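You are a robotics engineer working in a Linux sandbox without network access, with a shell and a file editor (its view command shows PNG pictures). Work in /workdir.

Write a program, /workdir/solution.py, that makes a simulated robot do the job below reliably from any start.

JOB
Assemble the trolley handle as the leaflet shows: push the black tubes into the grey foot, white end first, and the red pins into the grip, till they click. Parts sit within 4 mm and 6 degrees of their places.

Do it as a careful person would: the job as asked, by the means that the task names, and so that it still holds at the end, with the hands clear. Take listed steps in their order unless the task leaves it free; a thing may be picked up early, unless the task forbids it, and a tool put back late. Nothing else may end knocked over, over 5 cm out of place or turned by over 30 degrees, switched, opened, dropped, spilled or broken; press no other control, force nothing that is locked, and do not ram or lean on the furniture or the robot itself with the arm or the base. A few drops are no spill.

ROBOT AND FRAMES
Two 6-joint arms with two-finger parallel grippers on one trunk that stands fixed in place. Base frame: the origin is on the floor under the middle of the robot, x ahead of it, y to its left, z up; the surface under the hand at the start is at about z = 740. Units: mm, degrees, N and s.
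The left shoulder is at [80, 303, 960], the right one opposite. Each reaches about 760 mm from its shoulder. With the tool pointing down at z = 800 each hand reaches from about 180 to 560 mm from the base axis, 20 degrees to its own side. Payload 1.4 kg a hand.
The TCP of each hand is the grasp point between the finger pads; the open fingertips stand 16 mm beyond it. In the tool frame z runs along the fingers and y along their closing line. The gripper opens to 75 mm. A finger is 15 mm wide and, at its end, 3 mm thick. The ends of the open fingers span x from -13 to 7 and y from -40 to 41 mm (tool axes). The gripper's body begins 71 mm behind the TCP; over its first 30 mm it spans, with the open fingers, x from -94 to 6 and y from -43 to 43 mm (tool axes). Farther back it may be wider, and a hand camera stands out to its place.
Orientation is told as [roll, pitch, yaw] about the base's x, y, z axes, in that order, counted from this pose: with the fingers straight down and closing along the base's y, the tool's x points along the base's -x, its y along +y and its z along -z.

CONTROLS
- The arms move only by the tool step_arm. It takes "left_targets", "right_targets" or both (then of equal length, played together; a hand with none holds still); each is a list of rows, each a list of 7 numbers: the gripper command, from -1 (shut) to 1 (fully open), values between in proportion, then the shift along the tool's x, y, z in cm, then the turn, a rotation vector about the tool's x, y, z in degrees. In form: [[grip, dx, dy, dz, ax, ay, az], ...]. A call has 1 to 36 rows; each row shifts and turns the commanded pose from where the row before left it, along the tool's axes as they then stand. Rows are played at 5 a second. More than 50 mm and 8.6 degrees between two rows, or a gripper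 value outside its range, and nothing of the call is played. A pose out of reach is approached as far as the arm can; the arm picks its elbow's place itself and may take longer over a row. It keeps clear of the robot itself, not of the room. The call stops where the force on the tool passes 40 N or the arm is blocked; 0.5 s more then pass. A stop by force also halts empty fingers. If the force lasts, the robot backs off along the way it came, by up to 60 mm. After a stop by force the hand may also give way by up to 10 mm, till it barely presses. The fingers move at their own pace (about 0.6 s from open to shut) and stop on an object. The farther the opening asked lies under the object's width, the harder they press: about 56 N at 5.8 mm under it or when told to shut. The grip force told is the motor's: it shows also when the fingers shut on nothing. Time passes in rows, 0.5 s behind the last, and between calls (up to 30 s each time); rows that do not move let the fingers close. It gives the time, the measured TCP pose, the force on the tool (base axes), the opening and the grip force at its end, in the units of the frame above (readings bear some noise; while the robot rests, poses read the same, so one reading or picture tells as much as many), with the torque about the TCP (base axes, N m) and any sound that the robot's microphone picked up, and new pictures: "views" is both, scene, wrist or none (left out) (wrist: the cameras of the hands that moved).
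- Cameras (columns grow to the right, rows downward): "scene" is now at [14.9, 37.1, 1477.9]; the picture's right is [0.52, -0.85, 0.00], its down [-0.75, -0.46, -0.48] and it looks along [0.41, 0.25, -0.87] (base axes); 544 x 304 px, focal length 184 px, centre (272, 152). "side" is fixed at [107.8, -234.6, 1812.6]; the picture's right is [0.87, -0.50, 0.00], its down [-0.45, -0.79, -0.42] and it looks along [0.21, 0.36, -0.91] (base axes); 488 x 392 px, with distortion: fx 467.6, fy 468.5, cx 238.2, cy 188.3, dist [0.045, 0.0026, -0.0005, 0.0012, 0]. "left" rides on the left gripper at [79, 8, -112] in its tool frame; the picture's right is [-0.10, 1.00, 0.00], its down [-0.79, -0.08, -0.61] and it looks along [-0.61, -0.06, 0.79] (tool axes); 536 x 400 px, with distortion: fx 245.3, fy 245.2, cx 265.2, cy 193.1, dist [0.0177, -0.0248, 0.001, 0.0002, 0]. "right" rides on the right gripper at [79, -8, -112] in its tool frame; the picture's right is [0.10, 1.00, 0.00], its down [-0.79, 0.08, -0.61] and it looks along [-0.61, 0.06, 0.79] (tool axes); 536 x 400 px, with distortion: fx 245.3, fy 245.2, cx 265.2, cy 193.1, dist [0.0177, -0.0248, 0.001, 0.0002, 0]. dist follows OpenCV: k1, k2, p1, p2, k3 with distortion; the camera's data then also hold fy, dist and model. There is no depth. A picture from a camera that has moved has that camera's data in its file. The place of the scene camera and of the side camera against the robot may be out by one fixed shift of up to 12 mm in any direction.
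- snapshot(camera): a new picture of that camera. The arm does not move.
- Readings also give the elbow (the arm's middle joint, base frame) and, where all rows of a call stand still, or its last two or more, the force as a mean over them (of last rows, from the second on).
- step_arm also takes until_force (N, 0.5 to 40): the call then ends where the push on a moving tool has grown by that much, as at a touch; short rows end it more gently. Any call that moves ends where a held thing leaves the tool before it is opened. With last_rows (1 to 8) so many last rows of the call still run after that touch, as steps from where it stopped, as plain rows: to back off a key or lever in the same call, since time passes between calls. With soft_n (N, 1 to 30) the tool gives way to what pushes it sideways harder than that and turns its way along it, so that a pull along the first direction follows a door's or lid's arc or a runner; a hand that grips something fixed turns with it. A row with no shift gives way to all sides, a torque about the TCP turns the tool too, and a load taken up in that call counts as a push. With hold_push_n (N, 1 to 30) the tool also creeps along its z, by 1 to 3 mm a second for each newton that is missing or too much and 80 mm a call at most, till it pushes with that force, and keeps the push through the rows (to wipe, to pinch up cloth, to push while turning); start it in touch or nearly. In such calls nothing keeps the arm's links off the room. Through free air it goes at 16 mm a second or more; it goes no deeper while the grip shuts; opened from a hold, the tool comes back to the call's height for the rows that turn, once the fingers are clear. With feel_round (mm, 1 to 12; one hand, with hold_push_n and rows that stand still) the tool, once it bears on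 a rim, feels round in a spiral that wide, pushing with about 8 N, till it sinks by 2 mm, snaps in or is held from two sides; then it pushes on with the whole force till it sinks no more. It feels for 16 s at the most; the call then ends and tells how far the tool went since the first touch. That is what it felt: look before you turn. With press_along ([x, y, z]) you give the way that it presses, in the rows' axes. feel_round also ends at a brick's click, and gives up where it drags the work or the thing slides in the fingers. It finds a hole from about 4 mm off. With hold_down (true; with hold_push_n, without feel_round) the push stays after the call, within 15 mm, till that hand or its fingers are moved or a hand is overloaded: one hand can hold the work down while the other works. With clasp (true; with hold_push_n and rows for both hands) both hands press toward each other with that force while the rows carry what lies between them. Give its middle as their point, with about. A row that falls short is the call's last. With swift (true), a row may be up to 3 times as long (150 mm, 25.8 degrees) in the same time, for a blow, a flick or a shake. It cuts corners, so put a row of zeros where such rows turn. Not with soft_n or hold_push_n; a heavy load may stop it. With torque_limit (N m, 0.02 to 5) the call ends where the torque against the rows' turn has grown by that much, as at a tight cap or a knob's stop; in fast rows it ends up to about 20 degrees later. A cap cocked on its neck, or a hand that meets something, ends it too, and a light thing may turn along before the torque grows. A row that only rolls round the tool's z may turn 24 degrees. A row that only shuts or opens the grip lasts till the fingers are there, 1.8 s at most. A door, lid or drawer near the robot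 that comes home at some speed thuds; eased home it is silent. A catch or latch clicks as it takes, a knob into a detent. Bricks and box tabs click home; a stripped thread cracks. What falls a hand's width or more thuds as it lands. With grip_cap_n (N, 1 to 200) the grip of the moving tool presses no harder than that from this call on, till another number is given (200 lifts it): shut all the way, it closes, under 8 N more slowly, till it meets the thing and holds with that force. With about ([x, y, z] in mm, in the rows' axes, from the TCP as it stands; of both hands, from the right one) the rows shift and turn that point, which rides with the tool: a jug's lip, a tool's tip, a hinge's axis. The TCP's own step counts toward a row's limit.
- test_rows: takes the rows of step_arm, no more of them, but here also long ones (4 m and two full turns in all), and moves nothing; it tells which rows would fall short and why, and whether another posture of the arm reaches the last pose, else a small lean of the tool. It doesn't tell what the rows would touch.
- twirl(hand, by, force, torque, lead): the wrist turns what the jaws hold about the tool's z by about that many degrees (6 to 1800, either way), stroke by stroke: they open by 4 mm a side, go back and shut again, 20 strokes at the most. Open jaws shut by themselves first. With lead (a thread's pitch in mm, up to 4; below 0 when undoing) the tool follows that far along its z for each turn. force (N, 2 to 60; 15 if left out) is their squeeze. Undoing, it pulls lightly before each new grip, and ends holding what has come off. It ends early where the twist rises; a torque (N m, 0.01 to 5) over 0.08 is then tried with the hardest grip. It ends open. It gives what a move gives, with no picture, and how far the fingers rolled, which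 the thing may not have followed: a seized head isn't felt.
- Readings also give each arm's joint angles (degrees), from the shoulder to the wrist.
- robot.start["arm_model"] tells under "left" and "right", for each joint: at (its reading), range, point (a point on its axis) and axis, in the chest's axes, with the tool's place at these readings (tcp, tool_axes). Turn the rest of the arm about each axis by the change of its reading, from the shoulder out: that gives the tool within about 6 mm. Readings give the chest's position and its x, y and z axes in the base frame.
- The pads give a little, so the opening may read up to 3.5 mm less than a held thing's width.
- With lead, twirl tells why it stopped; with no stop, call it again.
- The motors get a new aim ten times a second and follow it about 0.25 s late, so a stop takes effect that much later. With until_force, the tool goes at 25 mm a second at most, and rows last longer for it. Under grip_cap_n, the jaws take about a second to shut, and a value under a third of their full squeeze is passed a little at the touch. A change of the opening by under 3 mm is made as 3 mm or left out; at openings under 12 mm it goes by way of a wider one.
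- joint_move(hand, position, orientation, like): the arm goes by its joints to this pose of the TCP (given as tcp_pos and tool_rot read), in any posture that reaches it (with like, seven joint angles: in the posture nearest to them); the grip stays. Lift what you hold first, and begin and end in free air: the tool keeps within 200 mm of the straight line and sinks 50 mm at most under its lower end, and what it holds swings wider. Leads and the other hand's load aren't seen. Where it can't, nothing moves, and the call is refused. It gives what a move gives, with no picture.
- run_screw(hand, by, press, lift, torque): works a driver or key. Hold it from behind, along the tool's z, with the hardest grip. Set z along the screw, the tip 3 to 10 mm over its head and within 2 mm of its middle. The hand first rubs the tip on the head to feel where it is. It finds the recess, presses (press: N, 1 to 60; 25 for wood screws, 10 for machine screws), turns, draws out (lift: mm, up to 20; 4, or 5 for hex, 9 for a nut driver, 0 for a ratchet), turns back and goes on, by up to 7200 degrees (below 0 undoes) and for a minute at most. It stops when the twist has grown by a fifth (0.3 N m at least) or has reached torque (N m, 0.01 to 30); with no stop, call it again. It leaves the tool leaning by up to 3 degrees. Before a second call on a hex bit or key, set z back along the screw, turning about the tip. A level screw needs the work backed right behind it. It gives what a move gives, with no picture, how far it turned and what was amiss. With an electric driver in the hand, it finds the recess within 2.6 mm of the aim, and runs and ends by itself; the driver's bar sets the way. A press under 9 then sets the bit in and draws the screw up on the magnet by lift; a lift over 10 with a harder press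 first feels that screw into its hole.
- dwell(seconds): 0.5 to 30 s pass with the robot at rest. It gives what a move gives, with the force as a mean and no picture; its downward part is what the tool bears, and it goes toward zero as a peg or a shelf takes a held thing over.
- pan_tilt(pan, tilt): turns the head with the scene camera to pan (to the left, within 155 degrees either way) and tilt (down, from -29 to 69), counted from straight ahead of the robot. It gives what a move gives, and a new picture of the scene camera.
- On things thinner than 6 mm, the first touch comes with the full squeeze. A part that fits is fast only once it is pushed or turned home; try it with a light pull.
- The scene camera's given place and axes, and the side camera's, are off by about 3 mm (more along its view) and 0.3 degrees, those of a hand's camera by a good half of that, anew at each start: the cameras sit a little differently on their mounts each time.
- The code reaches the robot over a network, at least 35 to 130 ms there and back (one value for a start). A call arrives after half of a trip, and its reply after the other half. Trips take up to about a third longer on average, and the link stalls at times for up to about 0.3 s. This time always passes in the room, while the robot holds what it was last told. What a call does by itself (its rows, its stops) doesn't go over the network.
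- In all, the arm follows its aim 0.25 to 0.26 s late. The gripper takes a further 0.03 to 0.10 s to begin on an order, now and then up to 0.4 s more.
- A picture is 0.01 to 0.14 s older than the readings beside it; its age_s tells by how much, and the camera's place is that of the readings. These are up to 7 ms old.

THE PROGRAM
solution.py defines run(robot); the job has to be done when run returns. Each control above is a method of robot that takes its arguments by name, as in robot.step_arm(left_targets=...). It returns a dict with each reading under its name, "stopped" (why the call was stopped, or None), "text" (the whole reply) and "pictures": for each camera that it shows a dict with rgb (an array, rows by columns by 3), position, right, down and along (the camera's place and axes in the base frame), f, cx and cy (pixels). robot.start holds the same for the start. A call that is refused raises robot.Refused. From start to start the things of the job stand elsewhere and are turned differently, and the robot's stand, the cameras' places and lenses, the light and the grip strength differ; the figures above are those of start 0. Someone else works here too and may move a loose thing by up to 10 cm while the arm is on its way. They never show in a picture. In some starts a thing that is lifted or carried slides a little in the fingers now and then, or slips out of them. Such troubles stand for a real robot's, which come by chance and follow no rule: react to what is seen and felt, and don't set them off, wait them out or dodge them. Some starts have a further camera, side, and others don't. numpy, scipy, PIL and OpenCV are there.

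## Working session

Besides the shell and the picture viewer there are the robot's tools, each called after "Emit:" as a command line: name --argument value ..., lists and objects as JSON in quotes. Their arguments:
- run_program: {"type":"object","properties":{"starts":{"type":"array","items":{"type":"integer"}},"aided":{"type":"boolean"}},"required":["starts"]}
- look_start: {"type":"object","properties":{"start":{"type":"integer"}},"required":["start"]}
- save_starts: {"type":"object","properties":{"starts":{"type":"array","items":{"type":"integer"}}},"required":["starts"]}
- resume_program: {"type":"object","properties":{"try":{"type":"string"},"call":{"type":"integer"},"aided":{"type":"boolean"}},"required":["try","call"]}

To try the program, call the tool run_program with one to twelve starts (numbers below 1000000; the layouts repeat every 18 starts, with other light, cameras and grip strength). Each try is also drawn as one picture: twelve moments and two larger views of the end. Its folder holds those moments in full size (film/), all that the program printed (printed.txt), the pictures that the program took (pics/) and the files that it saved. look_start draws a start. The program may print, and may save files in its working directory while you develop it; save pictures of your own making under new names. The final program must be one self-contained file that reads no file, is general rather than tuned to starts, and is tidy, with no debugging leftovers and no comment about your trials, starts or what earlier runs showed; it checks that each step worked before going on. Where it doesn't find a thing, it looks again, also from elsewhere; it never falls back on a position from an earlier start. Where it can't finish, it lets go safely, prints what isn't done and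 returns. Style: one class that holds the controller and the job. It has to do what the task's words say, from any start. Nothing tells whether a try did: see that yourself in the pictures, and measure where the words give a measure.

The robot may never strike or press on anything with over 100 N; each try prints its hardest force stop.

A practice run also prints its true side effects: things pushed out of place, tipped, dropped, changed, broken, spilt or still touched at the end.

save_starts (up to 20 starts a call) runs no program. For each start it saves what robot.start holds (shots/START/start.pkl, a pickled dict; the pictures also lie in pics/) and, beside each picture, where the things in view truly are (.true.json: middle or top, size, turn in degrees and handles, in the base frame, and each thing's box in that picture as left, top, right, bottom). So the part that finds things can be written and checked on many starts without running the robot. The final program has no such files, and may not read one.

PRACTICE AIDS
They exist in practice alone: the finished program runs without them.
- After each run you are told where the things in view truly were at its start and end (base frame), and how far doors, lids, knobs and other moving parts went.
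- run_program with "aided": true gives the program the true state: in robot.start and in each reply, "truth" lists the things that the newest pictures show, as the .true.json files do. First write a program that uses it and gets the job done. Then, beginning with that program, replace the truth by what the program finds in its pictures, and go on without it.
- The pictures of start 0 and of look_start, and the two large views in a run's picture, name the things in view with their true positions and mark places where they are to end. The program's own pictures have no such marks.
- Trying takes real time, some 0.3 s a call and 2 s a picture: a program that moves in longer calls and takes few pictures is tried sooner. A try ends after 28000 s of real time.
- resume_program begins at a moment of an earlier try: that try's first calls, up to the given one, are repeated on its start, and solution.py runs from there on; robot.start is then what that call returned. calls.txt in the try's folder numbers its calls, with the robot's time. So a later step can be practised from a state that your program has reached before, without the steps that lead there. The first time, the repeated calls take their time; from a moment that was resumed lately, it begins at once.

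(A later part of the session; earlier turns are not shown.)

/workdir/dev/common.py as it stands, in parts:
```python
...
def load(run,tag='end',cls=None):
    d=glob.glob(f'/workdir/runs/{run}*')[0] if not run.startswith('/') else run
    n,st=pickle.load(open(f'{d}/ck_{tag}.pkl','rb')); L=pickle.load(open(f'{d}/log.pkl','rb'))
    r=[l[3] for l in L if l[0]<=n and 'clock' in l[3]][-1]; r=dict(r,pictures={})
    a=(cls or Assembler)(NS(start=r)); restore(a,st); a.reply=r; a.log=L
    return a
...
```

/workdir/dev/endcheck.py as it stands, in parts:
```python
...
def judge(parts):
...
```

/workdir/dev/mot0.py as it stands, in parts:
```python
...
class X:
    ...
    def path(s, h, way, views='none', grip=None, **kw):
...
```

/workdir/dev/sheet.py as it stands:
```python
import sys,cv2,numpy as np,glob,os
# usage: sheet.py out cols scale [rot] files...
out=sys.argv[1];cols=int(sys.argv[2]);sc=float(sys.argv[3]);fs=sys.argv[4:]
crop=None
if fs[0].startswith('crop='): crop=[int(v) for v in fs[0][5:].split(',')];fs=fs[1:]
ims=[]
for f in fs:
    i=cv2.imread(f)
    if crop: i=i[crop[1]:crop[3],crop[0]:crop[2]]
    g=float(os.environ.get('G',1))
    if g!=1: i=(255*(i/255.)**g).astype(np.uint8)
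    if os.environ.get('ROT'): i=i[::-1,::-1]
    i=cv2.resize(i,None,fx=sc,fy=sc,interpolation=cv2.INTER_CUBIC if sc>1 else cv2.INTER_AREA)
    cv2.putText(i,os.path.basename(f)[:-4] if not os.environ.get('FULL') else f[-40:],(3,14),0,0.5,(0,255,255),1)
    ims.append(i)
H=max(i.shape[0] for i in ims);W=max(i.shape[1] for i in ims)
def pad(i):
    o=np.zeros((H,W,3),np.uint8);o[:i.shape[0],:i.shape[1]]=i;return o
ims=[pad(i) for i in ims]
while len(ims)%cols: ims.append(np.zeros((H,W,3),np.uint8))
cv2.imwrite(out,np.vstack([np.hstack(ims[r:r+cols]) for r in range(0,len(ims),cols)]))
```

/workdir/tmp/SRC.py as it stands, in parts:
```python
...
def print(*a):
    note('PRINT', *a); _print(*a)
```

```bash
cd /workdir && cat dev/endcheck.py && cat > tmp/e052.py <<'E'
import sys; sys.path.insert(0,'/workdir/dev')
from endcheck import *
K=['foot','bezel','inner','inner','grip','outer','outer','pin','pin']
D={
248:"399 322 753 2;406 105 753 2;338 183 753 2;468 186 753 2;408 39 753 -89;337 213 753 2;467 216 753 2;342 63 760 0;472 66 760 0",
249:"390 321 753 2;399 102 753 2;331 181 753 2;461 186 753 2;402 38 753 -88;329 211 753 2;459 216 753 2;336 61 760 0;466 66 760 0",
250:"431 204 753 1;434 -15 753 1;368 66 753 1;498 68 753 1;436 -79 753 -89;367 96 753 1;497 98 753 1;501 -52 760 0;371 -55 760 0",
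251:"437 34 753 -11;396 -181 753 -11;347 -89 753 -11;475 -114 753 -11;384 -244 753 -101;353 -59 753 -11;480 -84 753 -11;452 -232 760 0;325 -207 759 0",
252:"438 264 753 2;444 46 753 2;507 128 753 2;377 124 753 2;447 -20 753 -88;376 154 753 2;506 158 753 2;381 4 759 0;511 7 759 0",
253:"448 301 753 -8;417 86 753 -8;364 175 753 -9;493 156 753 -9;406 21 753 -99;368 205 753 -8;497 186 753 -8;474 36 760 0;346 56 759 0",
254:"462 267 753 -4;448 49 753 -4;388 134 753 -4;518 125 753 -3;444 -16 753 -94;390 164 753 -4;520 156 753 -4;510 5 759 0",
255:"494 235 753 -5;475 18 753 -5;547 93 753 -5;418 104 753 -5;470 -47 753 -95;550 123 753 -5;420 134 753 -5;408 -16 760 0;537 -27 759 0",
256:"485 264 753 -4;471 45 753 -3;411 132 753 -4;541 123 753 -4;467 -18 753 -94;413 162 753 -4;543 153 753 -4;404 12 760 0;533 3 760 0",
257:"385 316 753 2;392 98 753 2;325 176 753 2;455 180 753 2;394 32 753 -88;324 207 753 2;454 211 753 2;328 56 759 0;458 60 760 0",
258:"477 219 753 1;479 2 753 1;414 80 753 1;544 82 753 1;481 -65 753 -89;413 111 753 1;543 113 753 1;545 -39 760 0;415 -41 759 0",
259:"414 321 753 -4;398 104 753 -4;469 179 753 -4;339 188 753 -4;393 38 753 -94;471 209 753 -4;341 219 753 -4;460 59 759 0;331 68 759 0"}
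for s,d in D.items(): print(s,judge([(k,*map(float,p.split())) for k,p in zip(K,d.split(';'))]))
E
python3 tmp/e052.py; ls runs/052_start254; tail -5 runs/052_start254/calls.txt | cut -c1-200; ls runs/052_start254/pics | tail -8
```

```text
"""judge(parts): parts = list of (kind, x, y, z, yaw). Distances of each part from its place, relative to the foot."""
import numpy as np
NOM=dict(foot=[(0,0,753)],bezel=[(0,-218.1,753)],grip=[(0,-283.7,753)],outer=[(-65,-107.2,753),(65,-107.2,753)],inner=[(-65,-137.2,753),(65,-137.2,753)],pin=[(-65,-257.7,759),(65,-257.7,759)])
def judge(parts):
    f=next(p for p in parts if p[0]=='foot'); o=[p for p in parts if p[0] in('outer','bezel')]
    m=np.mean([p[1:3] for p in o],0)-f[1:3]; yaw=np.degrees(np.arctan2(m[0],-m[1]))
    c,s=np.cos(np.radians(yaw)),np.sin(np.radians(yaw)); out=[]; worst=0; wy=abs(f[4]-yaw)
    for k,x,y,z,w in parts:
        d=np.array([c*(x-f[1])+s*(y-f[2]),-s*(x-f[1])+c*(y-f[2]),z]); e=min((d-n for n in NOM[k]),key=np.linalg.norm)
        dy=0 if k=='pin' else abs((w+90*(k=='grip')-f[4]+(90 if k=='inner' else 180))%(180 if k=='inner' else 360)-(90 if k=='inner' else 180))
        worst=max(worst,np.linalg.norm(e)); wy=max(wy,dy)
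        if k!='foot': out.append(f'{k[:2]} {e[0]:+.0f},{e[1]:+.1f},{e[2]:+.0f}')
    return f"n{len(parts)} worst {worst:.1f} mm {wy:.0f} deg | "+' '.join(sorted(out))
248 n9 worst 1.2 mm 1 deg | be +0,+1.0,+0 gr +0,+0.6,+0 in -0,+0.1,+0 in -0,-0.8,+0 ou -0,+0.1,+0 ou -0,-0.8,+0 pi +0,+0.5,+1 pi +0,-0.4,+1
249 n9 worst 1.4 mm 0 deg | be +0,-1.1,+0 gr +1,+0.4,+0 in +1,-0.4,+0 in +1,-0.5,+0 ou -0,-0.3,+0 ou -0,-0.4,+0 pi +1,+0.0,+1 pi +1,-0.1,+1
250 n9 worst 2.4 mm 0 deg | be +0,-0.9,+0 gr +2,+0.7,+0 in +0,+0.4,+0 in +0,-0.1,+0 ou -0,+0.4,+0 ou -0,-0.1,+0 pi +2,+0.9,+1 pi +2,-0.6,+1
251 n9 worst 1.2 mm 0 deg | be +0,-0.8,+0 gr +1,+0.7,+0 in +0,-0.9,+0 in -0,-0.6,+0 ou +0,-0.0,+0 ou -0,-0.5,+0 pi +0,-0.7,+1 pi +1,-0.1,+0
252 n9 worst 1.5 mm 0 deg | be -0,+0.0,+0 gr +1,-0.4,+0 in +0,-0.7,+0 in +0,-1.1,+0 ou +0,-0.6,+0 ou -0,-1.0,+0 pi +1,-0.6,+0 pi +1,-1.2,+0
253 n9 worst 1.7 mm 1 deg | be +0,+0.9,+0 gr -1,+0.6,+0 in +0,+0.2,+0 in +0,+0.4,+0 ou +0,+0.5,+0 ou -0,+0.7,+0 pi -1,+0.6,+0 pi -1,-0.8,+1
254 n8 worst 0.9 mm 1 deg | be +0,-0.3,+0 gr +0,+0.1,+0 in +0,-0.9,+0 in -0,-0.3,+0 ou +0,+0.2,+0 ou -0,-0.2,+0 pi -0,-0.6,+0
255 n9 worst 1.3 mm 0 deg | be -0,+0.3,+0 gr +0,+0.7,+0 in +1,+0.2,+0 in -0,+0.3,+0 ou +0,+0.4,+0 ou -0,+0.2,+0 pi +0,+0.4,+0 pi +1,+0.3,+1
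256 n9 worst 1.5 mm 1 deg | be +0,-1.3,+0 gr +0,+1.1,+0 in +0,+0.1,+0 in -0,+0.7,+0 ou +0,+0.2,+0 ou -0,+0.8,+0 pi +0,+1.0,+1 pi -0,+0.4,+1
257 n9 worst 1.5 mm 0 deg | be -1,-0.0,+0 gr -1,-0.4,+0 in +0,-0.6,+0 in +0,-1.1,+0 ou +0,+0.4,+0 ou +0,-0.1,+0 pi -1,-0.2,+0 pi -1,-0.7,+1
258 n9 worst 1.8 mm 0 deg | be -0,+1.1,+0 gr +1,-0.3,+0 in +1,-0.4,+0 in +1,-1.2,+0 ou +0,+0.6,+0 ou +0,-0.2,+0 pi +1,-0.9,+1 pi +1,-1.7,+0
259 n9 worst 1.2 mm 0 deg | be +0,+0.5,+0 gr +0,-0.1,+0 in +0,-0.3,+0 in +0,-1.0,+0 ou +0,-0.3,+0 ou -0,+0.1,+0 pi +0,-0.2,+0 pi +1,-0.8,+0
calls.txt
film
film.png
pics
printed.txt
solution.py
772 1255.1 s step_arm
773 1256.0 s test_rows
774 1261.5 s step_arm
775 1261.6 s test_rows
776 1265.0 s step_arm
824_right.json
824_right.png
827_right.json
827_right.png
830_right.json
830_right.png
833_right.json
833_right.png
```

View /workdir/runs/052_start254/film.png

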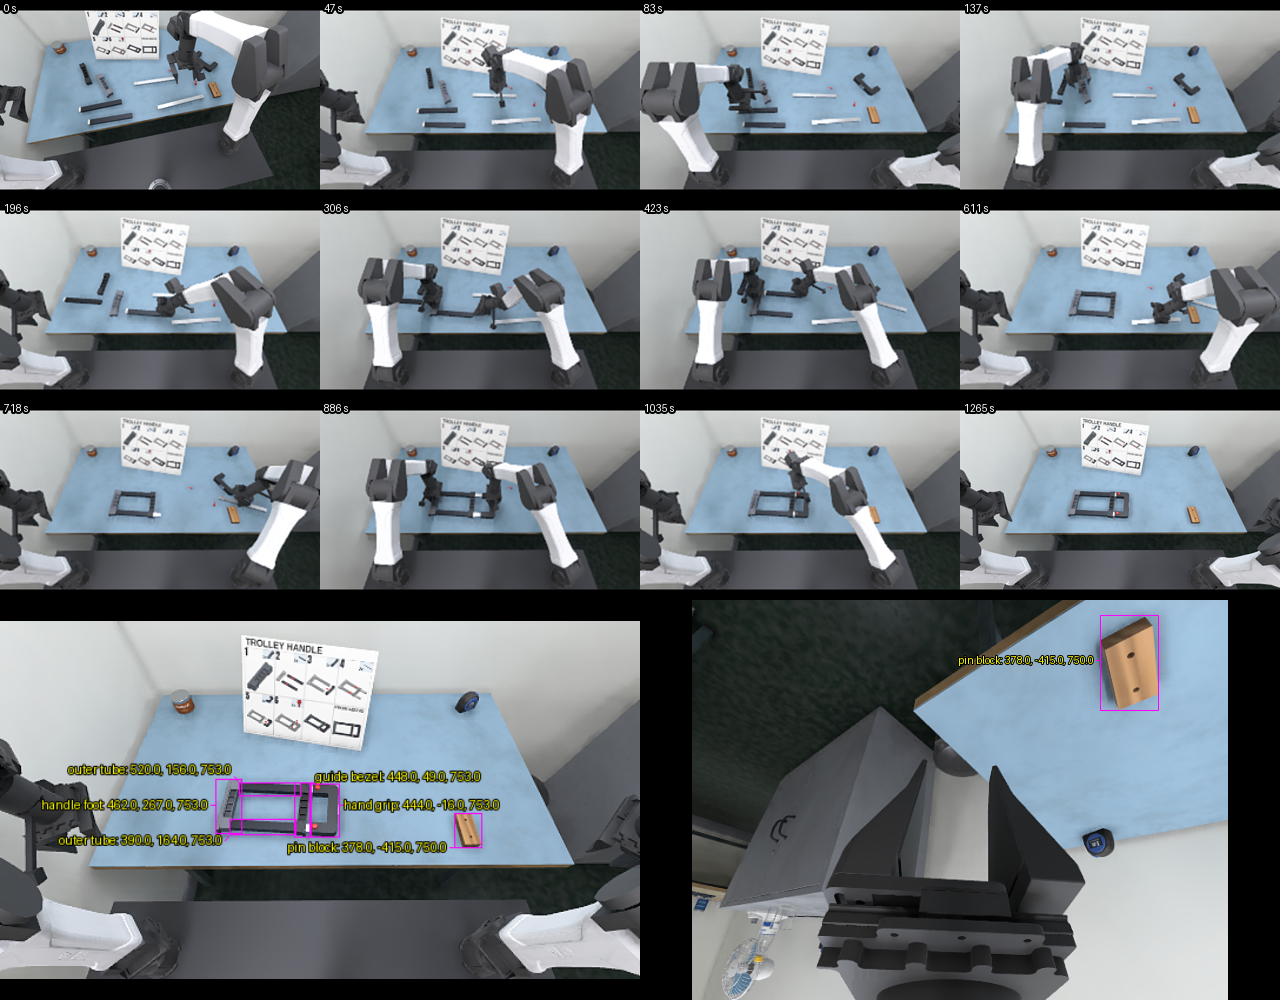

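```bash
cd /workdir && python3 dev/sheet.py tmp/s254.png 2 1.1 runs/052_start254/pics/{830,833}_right.png && python3 - <<'E'
import cv2,numpy as np
ims=[]
for s in range(248,260):
    i=cv2.imread(f'runs/052_start{s}/film.png')
    import glob
    f=sorted(glob.glob(f'runs/052_start{s}/film/*'))
    if s==248: print(f)
    j=cv2.imread([x for x in f if x.endswith(('.png','.jpg'))][-1]); 
    j=cv2.resize(j,(480,int(480*j.shape[0]/j.shape[1])))
    cv2.putText(j,str(s),(5,20),0,0.7,(0,255,255),2); ims.append(j)
H=max(i.shape[0] for i in ims); ims=[np.vstack([i,np.zeros((H-i.shape[0],480,3),np.uint8)]) for i in ims]
cv2.imwrite('tmp/ends052.png',np.vstack([np.hstack(ims[r:r+3]) for r in range(0,12,3)]))
E
cmp solution.py runs/052_start254/solution.py && echo identical; python3 dev/lint.py; grep -n "open(\|pickle\|truth\|import " solution.py; grep -n "#" solution.py | grep -v "# ----" | head -40
```

```text
['runs/052_start248/film/00_0s.png', 'runs/052_start248/film/01_48s.png', 'runs/052_start248/film/02_85s.png', 'runs/052_start248/film/03_140s.png', 'runs/052_start248/film/04_225s.png', 'runs/052_start248/film/05_346s.png', 'runs/052_start248/film/06_483s.png', 'runs/052_start248/film/07_664s.png', 'runs/052_start248/film/08_817s.png', 'runs/052_start248/film/09_1008s.png', 'runs/052_start248/film/10_1181s.png', 'runs/052_start248/film/11_1403s.png']
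identical
attrs never read set()
2153 lines; >140: 0 >150: 0
5:from bisect import insort
6:from functools import lru_cache
7:from itertools import islice, product, takewhile
8:from types import SimpleNamespace as NS
10:import cv2
11:import numpy as np
12:from scipy.optimize import linprog
13:from scipy.spatial import ConvexHull
14:from scipy.spatial.transform import Rotation
184:# A part's frame has its origin in the part's middle, x across the handle, y toward the foot's closed back and z up.
185:# A pin's y runs from its head to its tip.
684:# Where a part can be gripped: x, y, the jaws' turn in the part's frame, and the width between the pads.
692:# How far the hand may lean over a tube's flank to keep clear of the trunk, and how a pin lies once it has tipped onto its nose.
696:# Where a part has a flat top to put the fingertips on.
700:# For each kind of part: the y of its seat in the foot's frame, and how far it slides from the first touch to there.
```

View /workdir/tmp/s254.png

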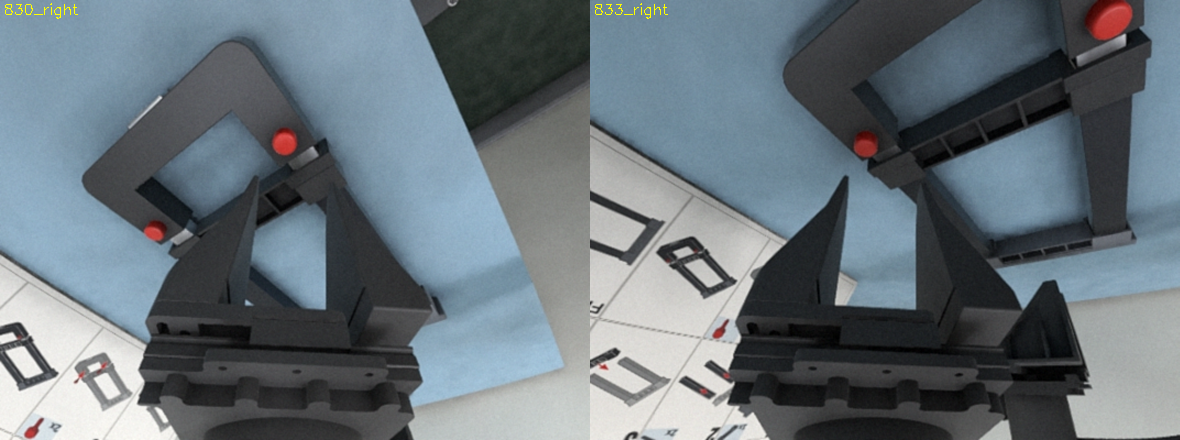

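View /workdir/tmp/ends052.png

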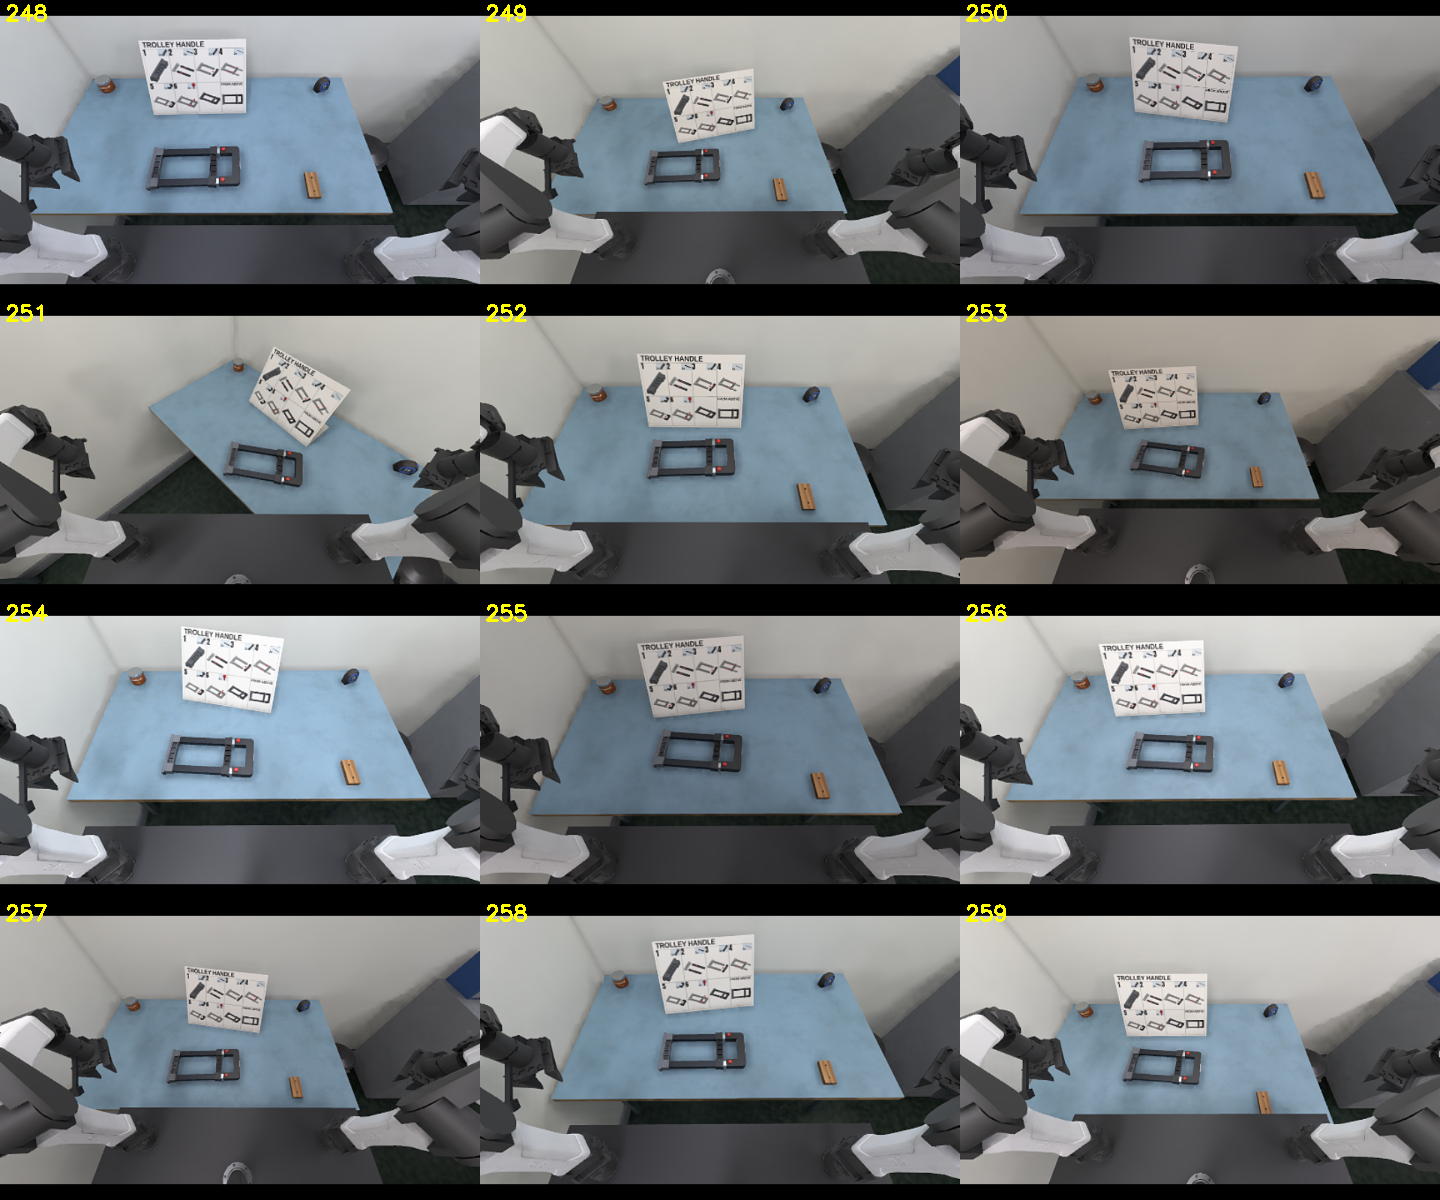

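```bash
cd /workdir; for s in 248 257; do cat runs/052_start$s/printed.txt | cut -c1-160; grep -n -i "stop\|force" runs/052_start$s/calls.txt | head; head -3 runs/052_start$s/calls.txt; done; for r in 051_start240 051_start247 050_start230 050_start234; do echo == $r; grep -n -B4 -A2 "passed its limit" runs/$r/notes.txt | cut -c1-210; done
```

```text
Trouble: the foot has left its site
Trouble: stopped in row 5 (right hand): the force on the tool passed its limit at 40 N (the readings are from after the stop); the commanded pose is now the mea
The handle is assembled.
1 0.7 s test_rows
2 3.5 s step_arm
3 3.6 s test_rows
Trouble: stopped in row 5 (right hand): the force on the tool passed its limit at 40 N (the readings are from after the stop); the commanded pose is now the mea
The handle is assembled.
1 0.6 s test_rows
2 3.2 s step_arm
3 3.3 s test_rows
== 051_start240
175-shove 6 4.5 [678] off [-0.9  9.9 -1.5] rot [-0.9 -0.2  0.4] FR [-0.6, 1.4, 0.9] FL [-0.9, 0.5, -0.2] w 0.0 14.0
176-[678 1175s] release right
177-[683 1187s] snap_home pin 1 -65.0
178-press [695] 13.0 skew [ 0. -0.] stroke 6.0 tips [0.7 0.6 0. ] 
179:PRINT Trouble: stopped in row 8 (right hand): the force on the tool passed its limit at 40 N (the readings are from after the stop); the commanded pose is now the measured one
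180-   at Trouble attempt:2103 > fit_next:2125 > join:2080 > snap_home:1976 > press:2226 > press:1893 > follow:1199 > send:1149 > step:1172
181-[705 1220s] recover
== 051_start247
249-[1010 1629s] slide pin 2 -65.0 6
250-[1010 1629s] release right
251-[1015 1640s] snap_home pin 2 -65.0
252-press [1027] 13.0 skew [ 0. -0.] stroke 9.1 tips [ 1.1  2.6 -0.6] 
253:PRINT Trouble: stopped in row 7 (right hand): the force on the tool passed its limit at 40 N (the readings are from after the stop); the commanded pose is now the measured one
254-   at Trouble attempt:2103 > fit_next:2125 > join:2080 > snap_home:1976 > press:2226 > press:1893 > follow:1199 > send:1149 > step:1172
255-[1035 1672s] recover
== 050_start230
136-[515 833s] join pin 2 65.0
137-[515 833s] fetch pin 2
138-[515 833s] shift_part right pin 2
139-[517 837s] grasp right pin 2
140:PRINT Trouble: stopped in row 6 (right hand): the force on the tool passed its limit at 40 N (the readings are from after the stop); the commanded pose is now the measured one
141-   at Trouble attempt:2069 > fit_next:2091 > join:2037 > enter_pin:2015 > fetch:1782 > relocate:1608 > shift_part:1531 > lay_down:1538 > move:1190 > follow:1177 > send:1127 > step:1150
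142-[535 862s] recover
--
168-shove 8 4 [651] off [-0.1  9.6 -0.7] rot [ 0.1 -0.2  0.5] FR [0.1, -0.4, 0.3] FL [-0.8, 0.2, -0.4] w 0.0 13.2
169-[652 1044s] slide pin 1 -65.0 6
170-[652 1044s] release right
171-[657 1054s] snap_home pin 1 -65.0
172:PRINT Trouble: stopped in row 6 (right hand): the force on the tool passed its limit at 40 N (the readings are from after the stop); the commanded pose is now the measured one
173-   at Trouble attempt:2069 > fit_next:2091 > join:2046 > snap_home:1945 > press:2192 > press:1862 > follow:1177 > send:1127 > step:1150
174-[669 1074s] recover
== 050_start234
175-[698 1145s] slide pin 1 -65.0 6
176-[698 1145s] release right
177-[703 1155s] snap_home pin 1 -65.0
178-press [715] 13.0 skew [ 0. -0.] stroke 7.9 tips [ 1.4  1.7 -0.5] 
179:PRINT Trouble: stopped in row 7 (right hand): the force on the tool passed its limit at 40 N (the readings are from after the stop); the commanded pose is now the measured one
180-   at Trouble attempt:2069 > fit_next:2091 > join:2046 > snap_home:1945 > press:2192 > press:1862 > follow:1177 > send:1127 > step:1150
181-[727 1191s] recover
```

```bash
cd /workdir && sed -n '/def send/,/def follow/p' solution.py | head -80; for s in 248 257; do echo == $s; ls runs/052_start$s/pics | grep png | tr '\n' ' ' | sed 's/.png//g; s/_right/R/g; s/_left/L/g; s/_scene/S/g' | fold -w 4000 | tail -c 1100; echo; tail -170 runs/052_start$s/calls.txt | awk '{printf "%s:%s:%s ",$1,$2,substr($4,1,2)}'; echo; done
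```

```text
    def send(self, paths):
        """Play paths of commanded joint angles, one for each hand that moves."""
        rows, last = {hand: [] for hand in paths}, dict(self.command)
        for i in range(max(map(len, paths.values()))):
            ends = {hand: (inverse(hand, last[hand]), path[min(i, len(path) - 1)]) for hand, path in paths.items()}
            steps = np.array([to_twist(inv(last[hand]) @ forward(hand, goal)) for hand, (_, goal) in ends.items()])
            count = int((np.linalg.norm(steps.reshape(-1, 2, 3), axis=2) / (46, 8)).max()) + 1
            for hand, (start, goal) in ends.items():
                for share in np.arange(1, count + 1) / count:
                    rows[hand].append(self.row(hand, last[hand], forward(hand, start + share * (goal - start))))
                    last[hand] = last[hand] @ from_twist(rows[hand][-1][1:] * ROW_UNITS)
        total = len(next(iter(rows.values())))
        for batch in np.array_split(np.arange(total), (total + 35) // 36):
            self.step({hand: [rows[hand][i] for i in batch] for hand in paths})

    def call(self, control, **arguments):
        try:
            return getattr(self.robot, control)(**arguments)
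        except self.robot.Refused as why:
            raise Trouble(why) from None

    def step(self, rows, views='none'):
        reply = self.call('step_arm', **{hand + '_targets': rows[hand] for hand in rows}, views=views)
        self.snapped |= 'snap' in reply['text']
        why = reply['stopped'] or ('out of reach' in reply['text'] and 'out of reach')
        for hand in rows:
            for row in rows[hand]:
                self.command[hand] = self.command[hand] @ from_twist(row[1:] * ROW_UNITS)
            lag = to_twist(inv(self.command[hand]) @ read_pose(reply, hand))
            if np.linalg.norm(lag[3:]) > 7 + np.linalg.norm(reply[hand + '_ft_force']) / 2:
                why = why or 'the %s arm did not follow' % hand
        for hand in HANDS if reply['stopped'] else rows if why else ():
            arm, self.command[hand] = self.frames[hand], read_pose(reply, hand)
            arm.aim, arm.heading, arm.bias, arm.adrift = inverse(hand, self.command[hand]), np.zeros(6), np.zeros(6), True
        self.take(reply)
        if why:
            raise Trouble(why)

    def set_command(self, hand):
        """After a stop the commanded pose is known only roughly; a joint move on the spot sets it anew."""
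        here = self.reply
        self.frames[hand].adrift = False
        reply = self.call('joint_move', hand=hand, position=here[hand + '_tcp_pos'], orientation=here[hand + '_tool_rot'],
                          like=here[hand + '_joint angles'])
        self.command[hand] = read_pose(here, hand)
        self.take(reply)

    def commands(self, hand, poses, pushes=None):
        """The joint commands that lead a hand through true poses, ahead of the joints' friction, and the state that they leave it in."""
        arm, path = self.frames[hand], []
        aim, heading, bias = arm.q, arm.heading, arm.bias
        for T, push in zip(poses, np.zeros((len(poses), 6)) if pushes is None else pushes):
            goal, lead, drag = self.joints_for(hand, T, push)
            aim, heading, bias = goal, np.clip(heading + (goal - aim) / 0.15, -1, 1), bias * np.exp(-np.linalg.norm(goal - aim) / 80)
            path.append(np.clip(goal + lead + bias + heading * drag, JOINT_LOW - (3, 3, 0, 3, 3, 3), JOINT_HIGH + 3))
        return path, (aim, heading, bias)

    def follow(self, ways, pushes=None):
== 248
067L 071L 080L 084L 087L 092L 095L 105L 117R 120R 127R 130R 134L 139L 141L 147R 154R 164L 166L 171L 174L 181L 193L 196L 201L 204L 211L 214L 217L 221L 224L 231L 237R 239R 244R 247R 251L 253L 258L 258R 261L 261R 266L 266R 275R 277R 279R 292R 294R 298R 302R 308R 313L 316L 320L 323L 330L 336R 338R 342R 345R 348L 351L 356L 356R 359L 359R 364L 364R 368L 368R 372L 372R 374L 374R 380L 380R 383L 383R 385L 385R 392L 392R 398L 398R 404L 404R 409L 409R 418R 421R 423R 436L 439L 443L 446L 454L 459R 461R 465R 468R 471L 473L 479L 479R 485L 485R 489L 489R 501R 509R 511R 515R 518R 521L 523L 529L 529R 531L 531R 535L 535R 543R 545R 564R 569R 572R 576R 579R 582L 584L 589L 589R 595L 595R 601L 601R 603L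 603R 608L 608R 616R 618R 635R 640R 643R 649R 652R 655L 657L 663L 663R 669L 669R 673L 673R 675L 675R 679L 679R 691R 697R 699R 703R 706R 712R 719R 724R 726R 730R 734R 739L 740L 740R 746L 746R 750L 750R 752L 752R 754L 754R 756L 756R 768R 770R 775R 779R 785R 787R 794R 796R 800R 803R 810R 813R 815R 819R 822R 827L 828L 828R 832L 832R 836L 836R 838L 838R 849R 851R 855R 862R 865L 867L 874R 876R 890R 893R 896R 899R 
671:1113.3:st 672:1114.1:st 673:1114.8:te 674:1121.4:st 675:1122.3:st 676:1124.9:st 677:1126.1:st 678:1126.4:te 679:1130.4:st 680:1131.3:st 681:1132.7:st 682:1135.3:st 683:1136.3:st 684:1137.4:st 685:1138.4:st 686:1139.4:st 687:1140.2:st 688:1143.5:st 689:1145.7:st 690:1148.2:st 691:1149.0:st 692:1152.3:st 693:1153.1:st 694:1156.7:st 695:1157.5:st 696:1160.9:st 697:1161.7:st 698:1163.9:st 699:1165.1:st 700:1167.6:st 701:1167.8:te 702:1171.8:st 703:1173.3:st 704:1173.6:te 705:1175.4:st 706:1181.0:st 707:1182.9:st 708:1183.7:st 709:1186.5:st 710:1187.4:st 711:1189.1:st 712:1190.2:st 713:1191.3:st 714:1192.3:st 715:1193.2:st 716:1195.2:st 717:1198.0:st 718:1199.8:st 719:1200.7:st 720:1202.5:st 721:1203.6:st 722:1204.6:st 723:1205.6:st 724:1206.7:st 725:1207.5:st 726:1209.1:st 727:1210.0:st 728:1211.9:st 729:1215.3:st 730:1216.9:st 731:1218.8:st 732:1219.4:te 733:1223.4:st 734:1224.2:st 735:1226.4:st 736:1227.2:st 737:1229.2:st 738:1230.5:st 739:1232.5:st 740:1233.3:st 741:1233.7:te 742:1235.8:st 743:1236.6:st 744:1239.0:st 745:1240.6:st 746:1241.9:st 747:1243.1:st 748:1245.5:st 749:1246.3:st 750:1246.9:te 751:1249.7:st 752:1250.5:st 753:1252.8:st 754:1253.7:st 755:1255.7:st 756:1257.0:st 757:1259.0:st 758:1259.8:st 759:1260.3:te 760:1266.4:st 761:1267.2:st 762:1269.6:st 763:1270.6:st 764:1271.1:te 765:1276.3:st 766:1277.1:st 767:1278.6:st 768:1281.3:st 769:1282.3:st 770:1283.4:st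 771:1284.2:st 772:1287.3:st 773:1289.6:st 774:1292.0:st 775:1292.8:st 776:1296.0:st 777:1296.8:st 778:1300.0:st 779:1301.3:st 780:1302.6:st 781:1305.0:st 782:1305.2:te 783:1310.4:st 784:1311.8:st 785:1311.9:te 786:1316.0:st 787:1316.8:st 788:1319.7:st 789:1320.5:st 790:1322.2:st 791:1323.3:st 792:1324.3:st 793:1325.1:st 794:1327.2:st 795:1330.0:st 796:1331.9:st 797:1333.7:st 798:1333.9:te 799:1336.9:st 800:1337.7:st 801:1338.8:te 802:1341.7:st 803:1342.5:st 804:1344.8:st 805:1345.7:st 806:1348.3:st 807:1349.3:st 808:1350.5:st 809:1352.6:st 810:1352.7:te 811:1355.6:st 812:1356.4:st 813:1358.8:st 814:1359.6:st 815:1362.2:st 816:1363.5:st 817:1365.9:st 818:1368.5:st 819:1369.8:st 820:1371.0:st 821:1373.4:st 822:1374.7:st 823:1375.9:st 824:1378.4:st 825:1378.5:te 826:1381.4:st 827:1382.2:st 828:1383.2:te 829:1385.3:st 830:1386.1:st 831:1386.9:te 832:1388.7:st 833:1389.5:st 834:1390.2:te 835:1392.2:st 836:1393.1:st 837:1394.1:te 838:1399.9:st 839:1400.1:te 840:1402.9:st 
== 257
000L 000R 000S 000_side 006S 011L 015L 019L 022L 026L 034R 039R 043R 047R 050R 098L 100L 106L 110L 118L 122L 124L 129L 132L 139L 146R 148R 153R 156R 164R 171R 173R 180R 183R 186L 189L 196L 196R 202L 202R 206L 206R 215R 218R 222R 236L 239L 247L 251L 257L 263R 265R 270R 274R 277L 279L 284L 284R 291L 291R 296L 296R 301L 301R 309R 311R 314R 318R 320R 322R 341L 344L 352L 355L 362L 367L 369L 373L 376L 383L 388R 390R 395R 398R 401L 403L 408L 408R 414L 414R 421L 421R 425L 425R 437R 445R 447R 451R 454R 457L 459L 466L 466R 468L 468R 472L 472R 481R 483R 500R 509R 511R 515R 518R 525R 528R 530R 534R 537R 540L 542L 547L 547R 554L 554R 556L 556R 560L 560R 568R 570R 591R 597R 599R 603R 607R 613R 616R 618R 623R 626R 629L 631L 638L 638R 640L 640R 644L 644R 657R 664R 666R 670R 676R 681L 682L 682R 689L 689R 695L 695R 701L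 701R 710L 710R 712L 712R 723R 729R 733R 737R 739R 742R 752R 754R 761R 765R 770L 771L 771R 775L 775R 779L 779R 790R 792R 794R 803R 806R 809L 812L 818R 820R 834R 837R 840R 843R 
617:964.2:st 618:968.8:st 619:970.6:st 620:971.4:st 621:973.8:st 622:975.0:st 623:975.3:te 624:979.3:st 625:980.1:st 626:981.6:st 627:984.7:st 628:985.6:st 629:986.6:st 630:987.6:st 631:988.6:st 632:989.4:st 633:991.6:st 634:992.6:st 635:993.6:st 636:994.6:st 637:995.6:st 638:996.4:st 639:998.6:st 640:999.6:st 641:1000.6:st 642:1001.6:st 643:1002.5:st 644:1003.3:st 645:1005.6:st 646:1006.6:st 647:1007.6:st 648:1008.6:st 649:1009.6:st 650:1011.8:st 651:1013.9:st 652:1016.6:st 653:1017.4:st 654:1020.6:st 655:1021.4:st 656:1024.9:st 657:1026.1:st 658:1027.3:st 659:1029.7:st 660:1029.8:te 661:1033.8:st 662:1035.1:st 663:1035.3:te 664:1042.7:st 665:1043.4:st 666:1046.2:st 667:1047.2:st 668:1048.2:st 669:1049.1:st 670:1050.1:st 671:1050.9:st 672:1052.6:st 673:1053.6:st 674:1054.5:st 675:1055.3:st 676:1057.3:st 677:1060.1:st 678:1061.8:st 679:1062.6:st 680:1064.5:st 681:1065.3:st 682:1066.9:st 683:1067.8:st 684:1068.6:st 685:1070.6:st 686:1074.0:st 687:1075.5:st 688:1077.3:st 689:1078.9:st 690:1079.0:te 691:1079.1:te 692:1079.3:te 693:1086.9:st 694:1087.7:st 695:1089.9:st 696:1090.7:st 697:1092.5:st 698:1093.5:st 699:1094.4:st 700:1095.6:st 701:1097.6:st 702:1098.4:st 703:1098.9:te 704:1104.9:st 705:1110.7:st 706:1111.5:st 707:1114.1:st 708:1115.0:st 709:1115.4:te 710:1120.6:st 711:1121.4:st 712:1122.8:st 713:1125.3:st 714:1126.3:st 715:1127.3:st 716:1128.1:st 717:1131.1:st 718:1133.3:st 719:1135.7:st 720:1136.5:st 721:1139.5:st 722:1140.7:st 723:1141.8:st 724:1144.2:st 725:1144.4:te 726:1149.6:st 727:1151.3:st 728:1151.5:te 729:1157.0:st 730:1157.7:st 731:1160.5:st 732:1161.2:st 733:1163.0:st 734:1163.8:st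 735:1165.8:st 736:1167.4:st 737:1168.5:st 738:1171.0:st 739:1171.7:jo 740:1172.5:jo 741:1172.7:te 742:1175.1:st 743:1175.9:st 744:1176.7:te 745:1178.7:st 746:1179.5:st 747:1180.5:te 748:1183.3:st 749:1184.1:st 750:1186.4:st 751:1187.4:st 752:1188.1:st 753:1190.5:st 754:1192.1:st 755:1194.2:st 756:1194.4:te 757:1197.2:st 758:1198.0:st 759:1200.5:st 760:1201.3:st 761:1203.9:st 762:1205.5:st 763:1207.9:st 764:1210.3:st 765:1211.5:st 766:1212.6:st 767:1215.0:st 768:1216.2:st 769:1217.4:st 770:1219.8:st 771:1219.9:te 772:1222.7:st 773:1223.4:st 774:1224.4:te 775:1226.4:st 776:1227.2:st 777:1228.0:te 778:1230.1:st 779:1230.9:st 780:1231.9:te 781:1233.9:st 782:1234.6:st 783:1235.4:te 784:1241.0:st 785:1241.1:te 786:1243.9:st 
```

```bash
cd /workdir && grep -n joint_move runs/052_start248/calls.txt runs/052_start257/calls.txt; python3 - <<'E'
import json,glob,os
for s in (248,257):
    c=[l.split() for l in open(f'runs/052_start{s}/calls.txt')]
    j=[int(l[0]) for l in c if l[3]=='joint_move']
    print(s,j,[(l[0],l[1],l[3][:2]) for l in c[j[0]-14:j[0]+1]])
    f=sorted(glob.glob(f'runs/052_start{s}/pics/*_right.json'))
    print(json.load(open(f[-5])).keys())
E
```

```text
runs/052_start248/calls.txt:662:662 1101.2 s joint_move
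runs/052_start248/calls.txt:663:663 1102.1 s joint_move
runs/052_start257/calls.txt:739:739 1171.7 s joint_move
runs/052_start257/calls.txt:740:740 1172.5 s joint_move
248 [662, 663] [('649', '1083.6', 'st'), ('650', '1084.6', 'st'), ('651', '1086.5', 'st'), ('652', '1086.8', 'te'), ('653', '1088.2', 'st'), ('654', '1089.0', 'st'), ('655', '1091.5', 'st'), ('656', '1092.5', 'st'), ('657', '1094.2', 'st'), ('658', '1095.4', 'st'), ('659', '1096.6', 'st'), ('660', '1099.1', 'st'), ('661', '1099.9', 'st'), ('662', '1101.2', 'jo'), ('663', '1102.1', 'jo')]
dict_keys(['position', 'right', 'down', 'along', 'f', 'cx', 'cy', 'fy', 'dist', 'model', 'age_s'])
257 [739, 740] [('726', '1149.6', 'st'), ('727', '1151.3', 'st'), ('728', '1151.5', 'te'), ('729', '1157.0', 'st'), ('730', '1157.7', 'st'), ('731', '1160.5', 'st'), ('732', '1161.2', 'st'), ('733', '1163.0', 'st'), ('734', '1163.8', 'st'), ('735', '1165.8', 'st'), ('736', '1167.4', 'st'), ('737', '1168.5', 'st'), ('738', '1171.0', 'st'), ('739', '1171.7', 'jo'), ('740', '1172.5', 'jo')]
dict_keys(['position', 'right', 'down', 'along', 'f', 'cx', 'cy', 'fy', 'dist', 'model', 'age_s'])
```

```bash
cd /workdir && FULL=1 python3 dev/sheet.py tmp/stops.png 3 0.85 runs/052_start248/pics/{703,706,712}_right.png runs/052_start257/pics/{790,792,794}_right.png; cmp solution.py tmp/solution_052.py && echo final-in-place
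```

```text
final-in-place
```

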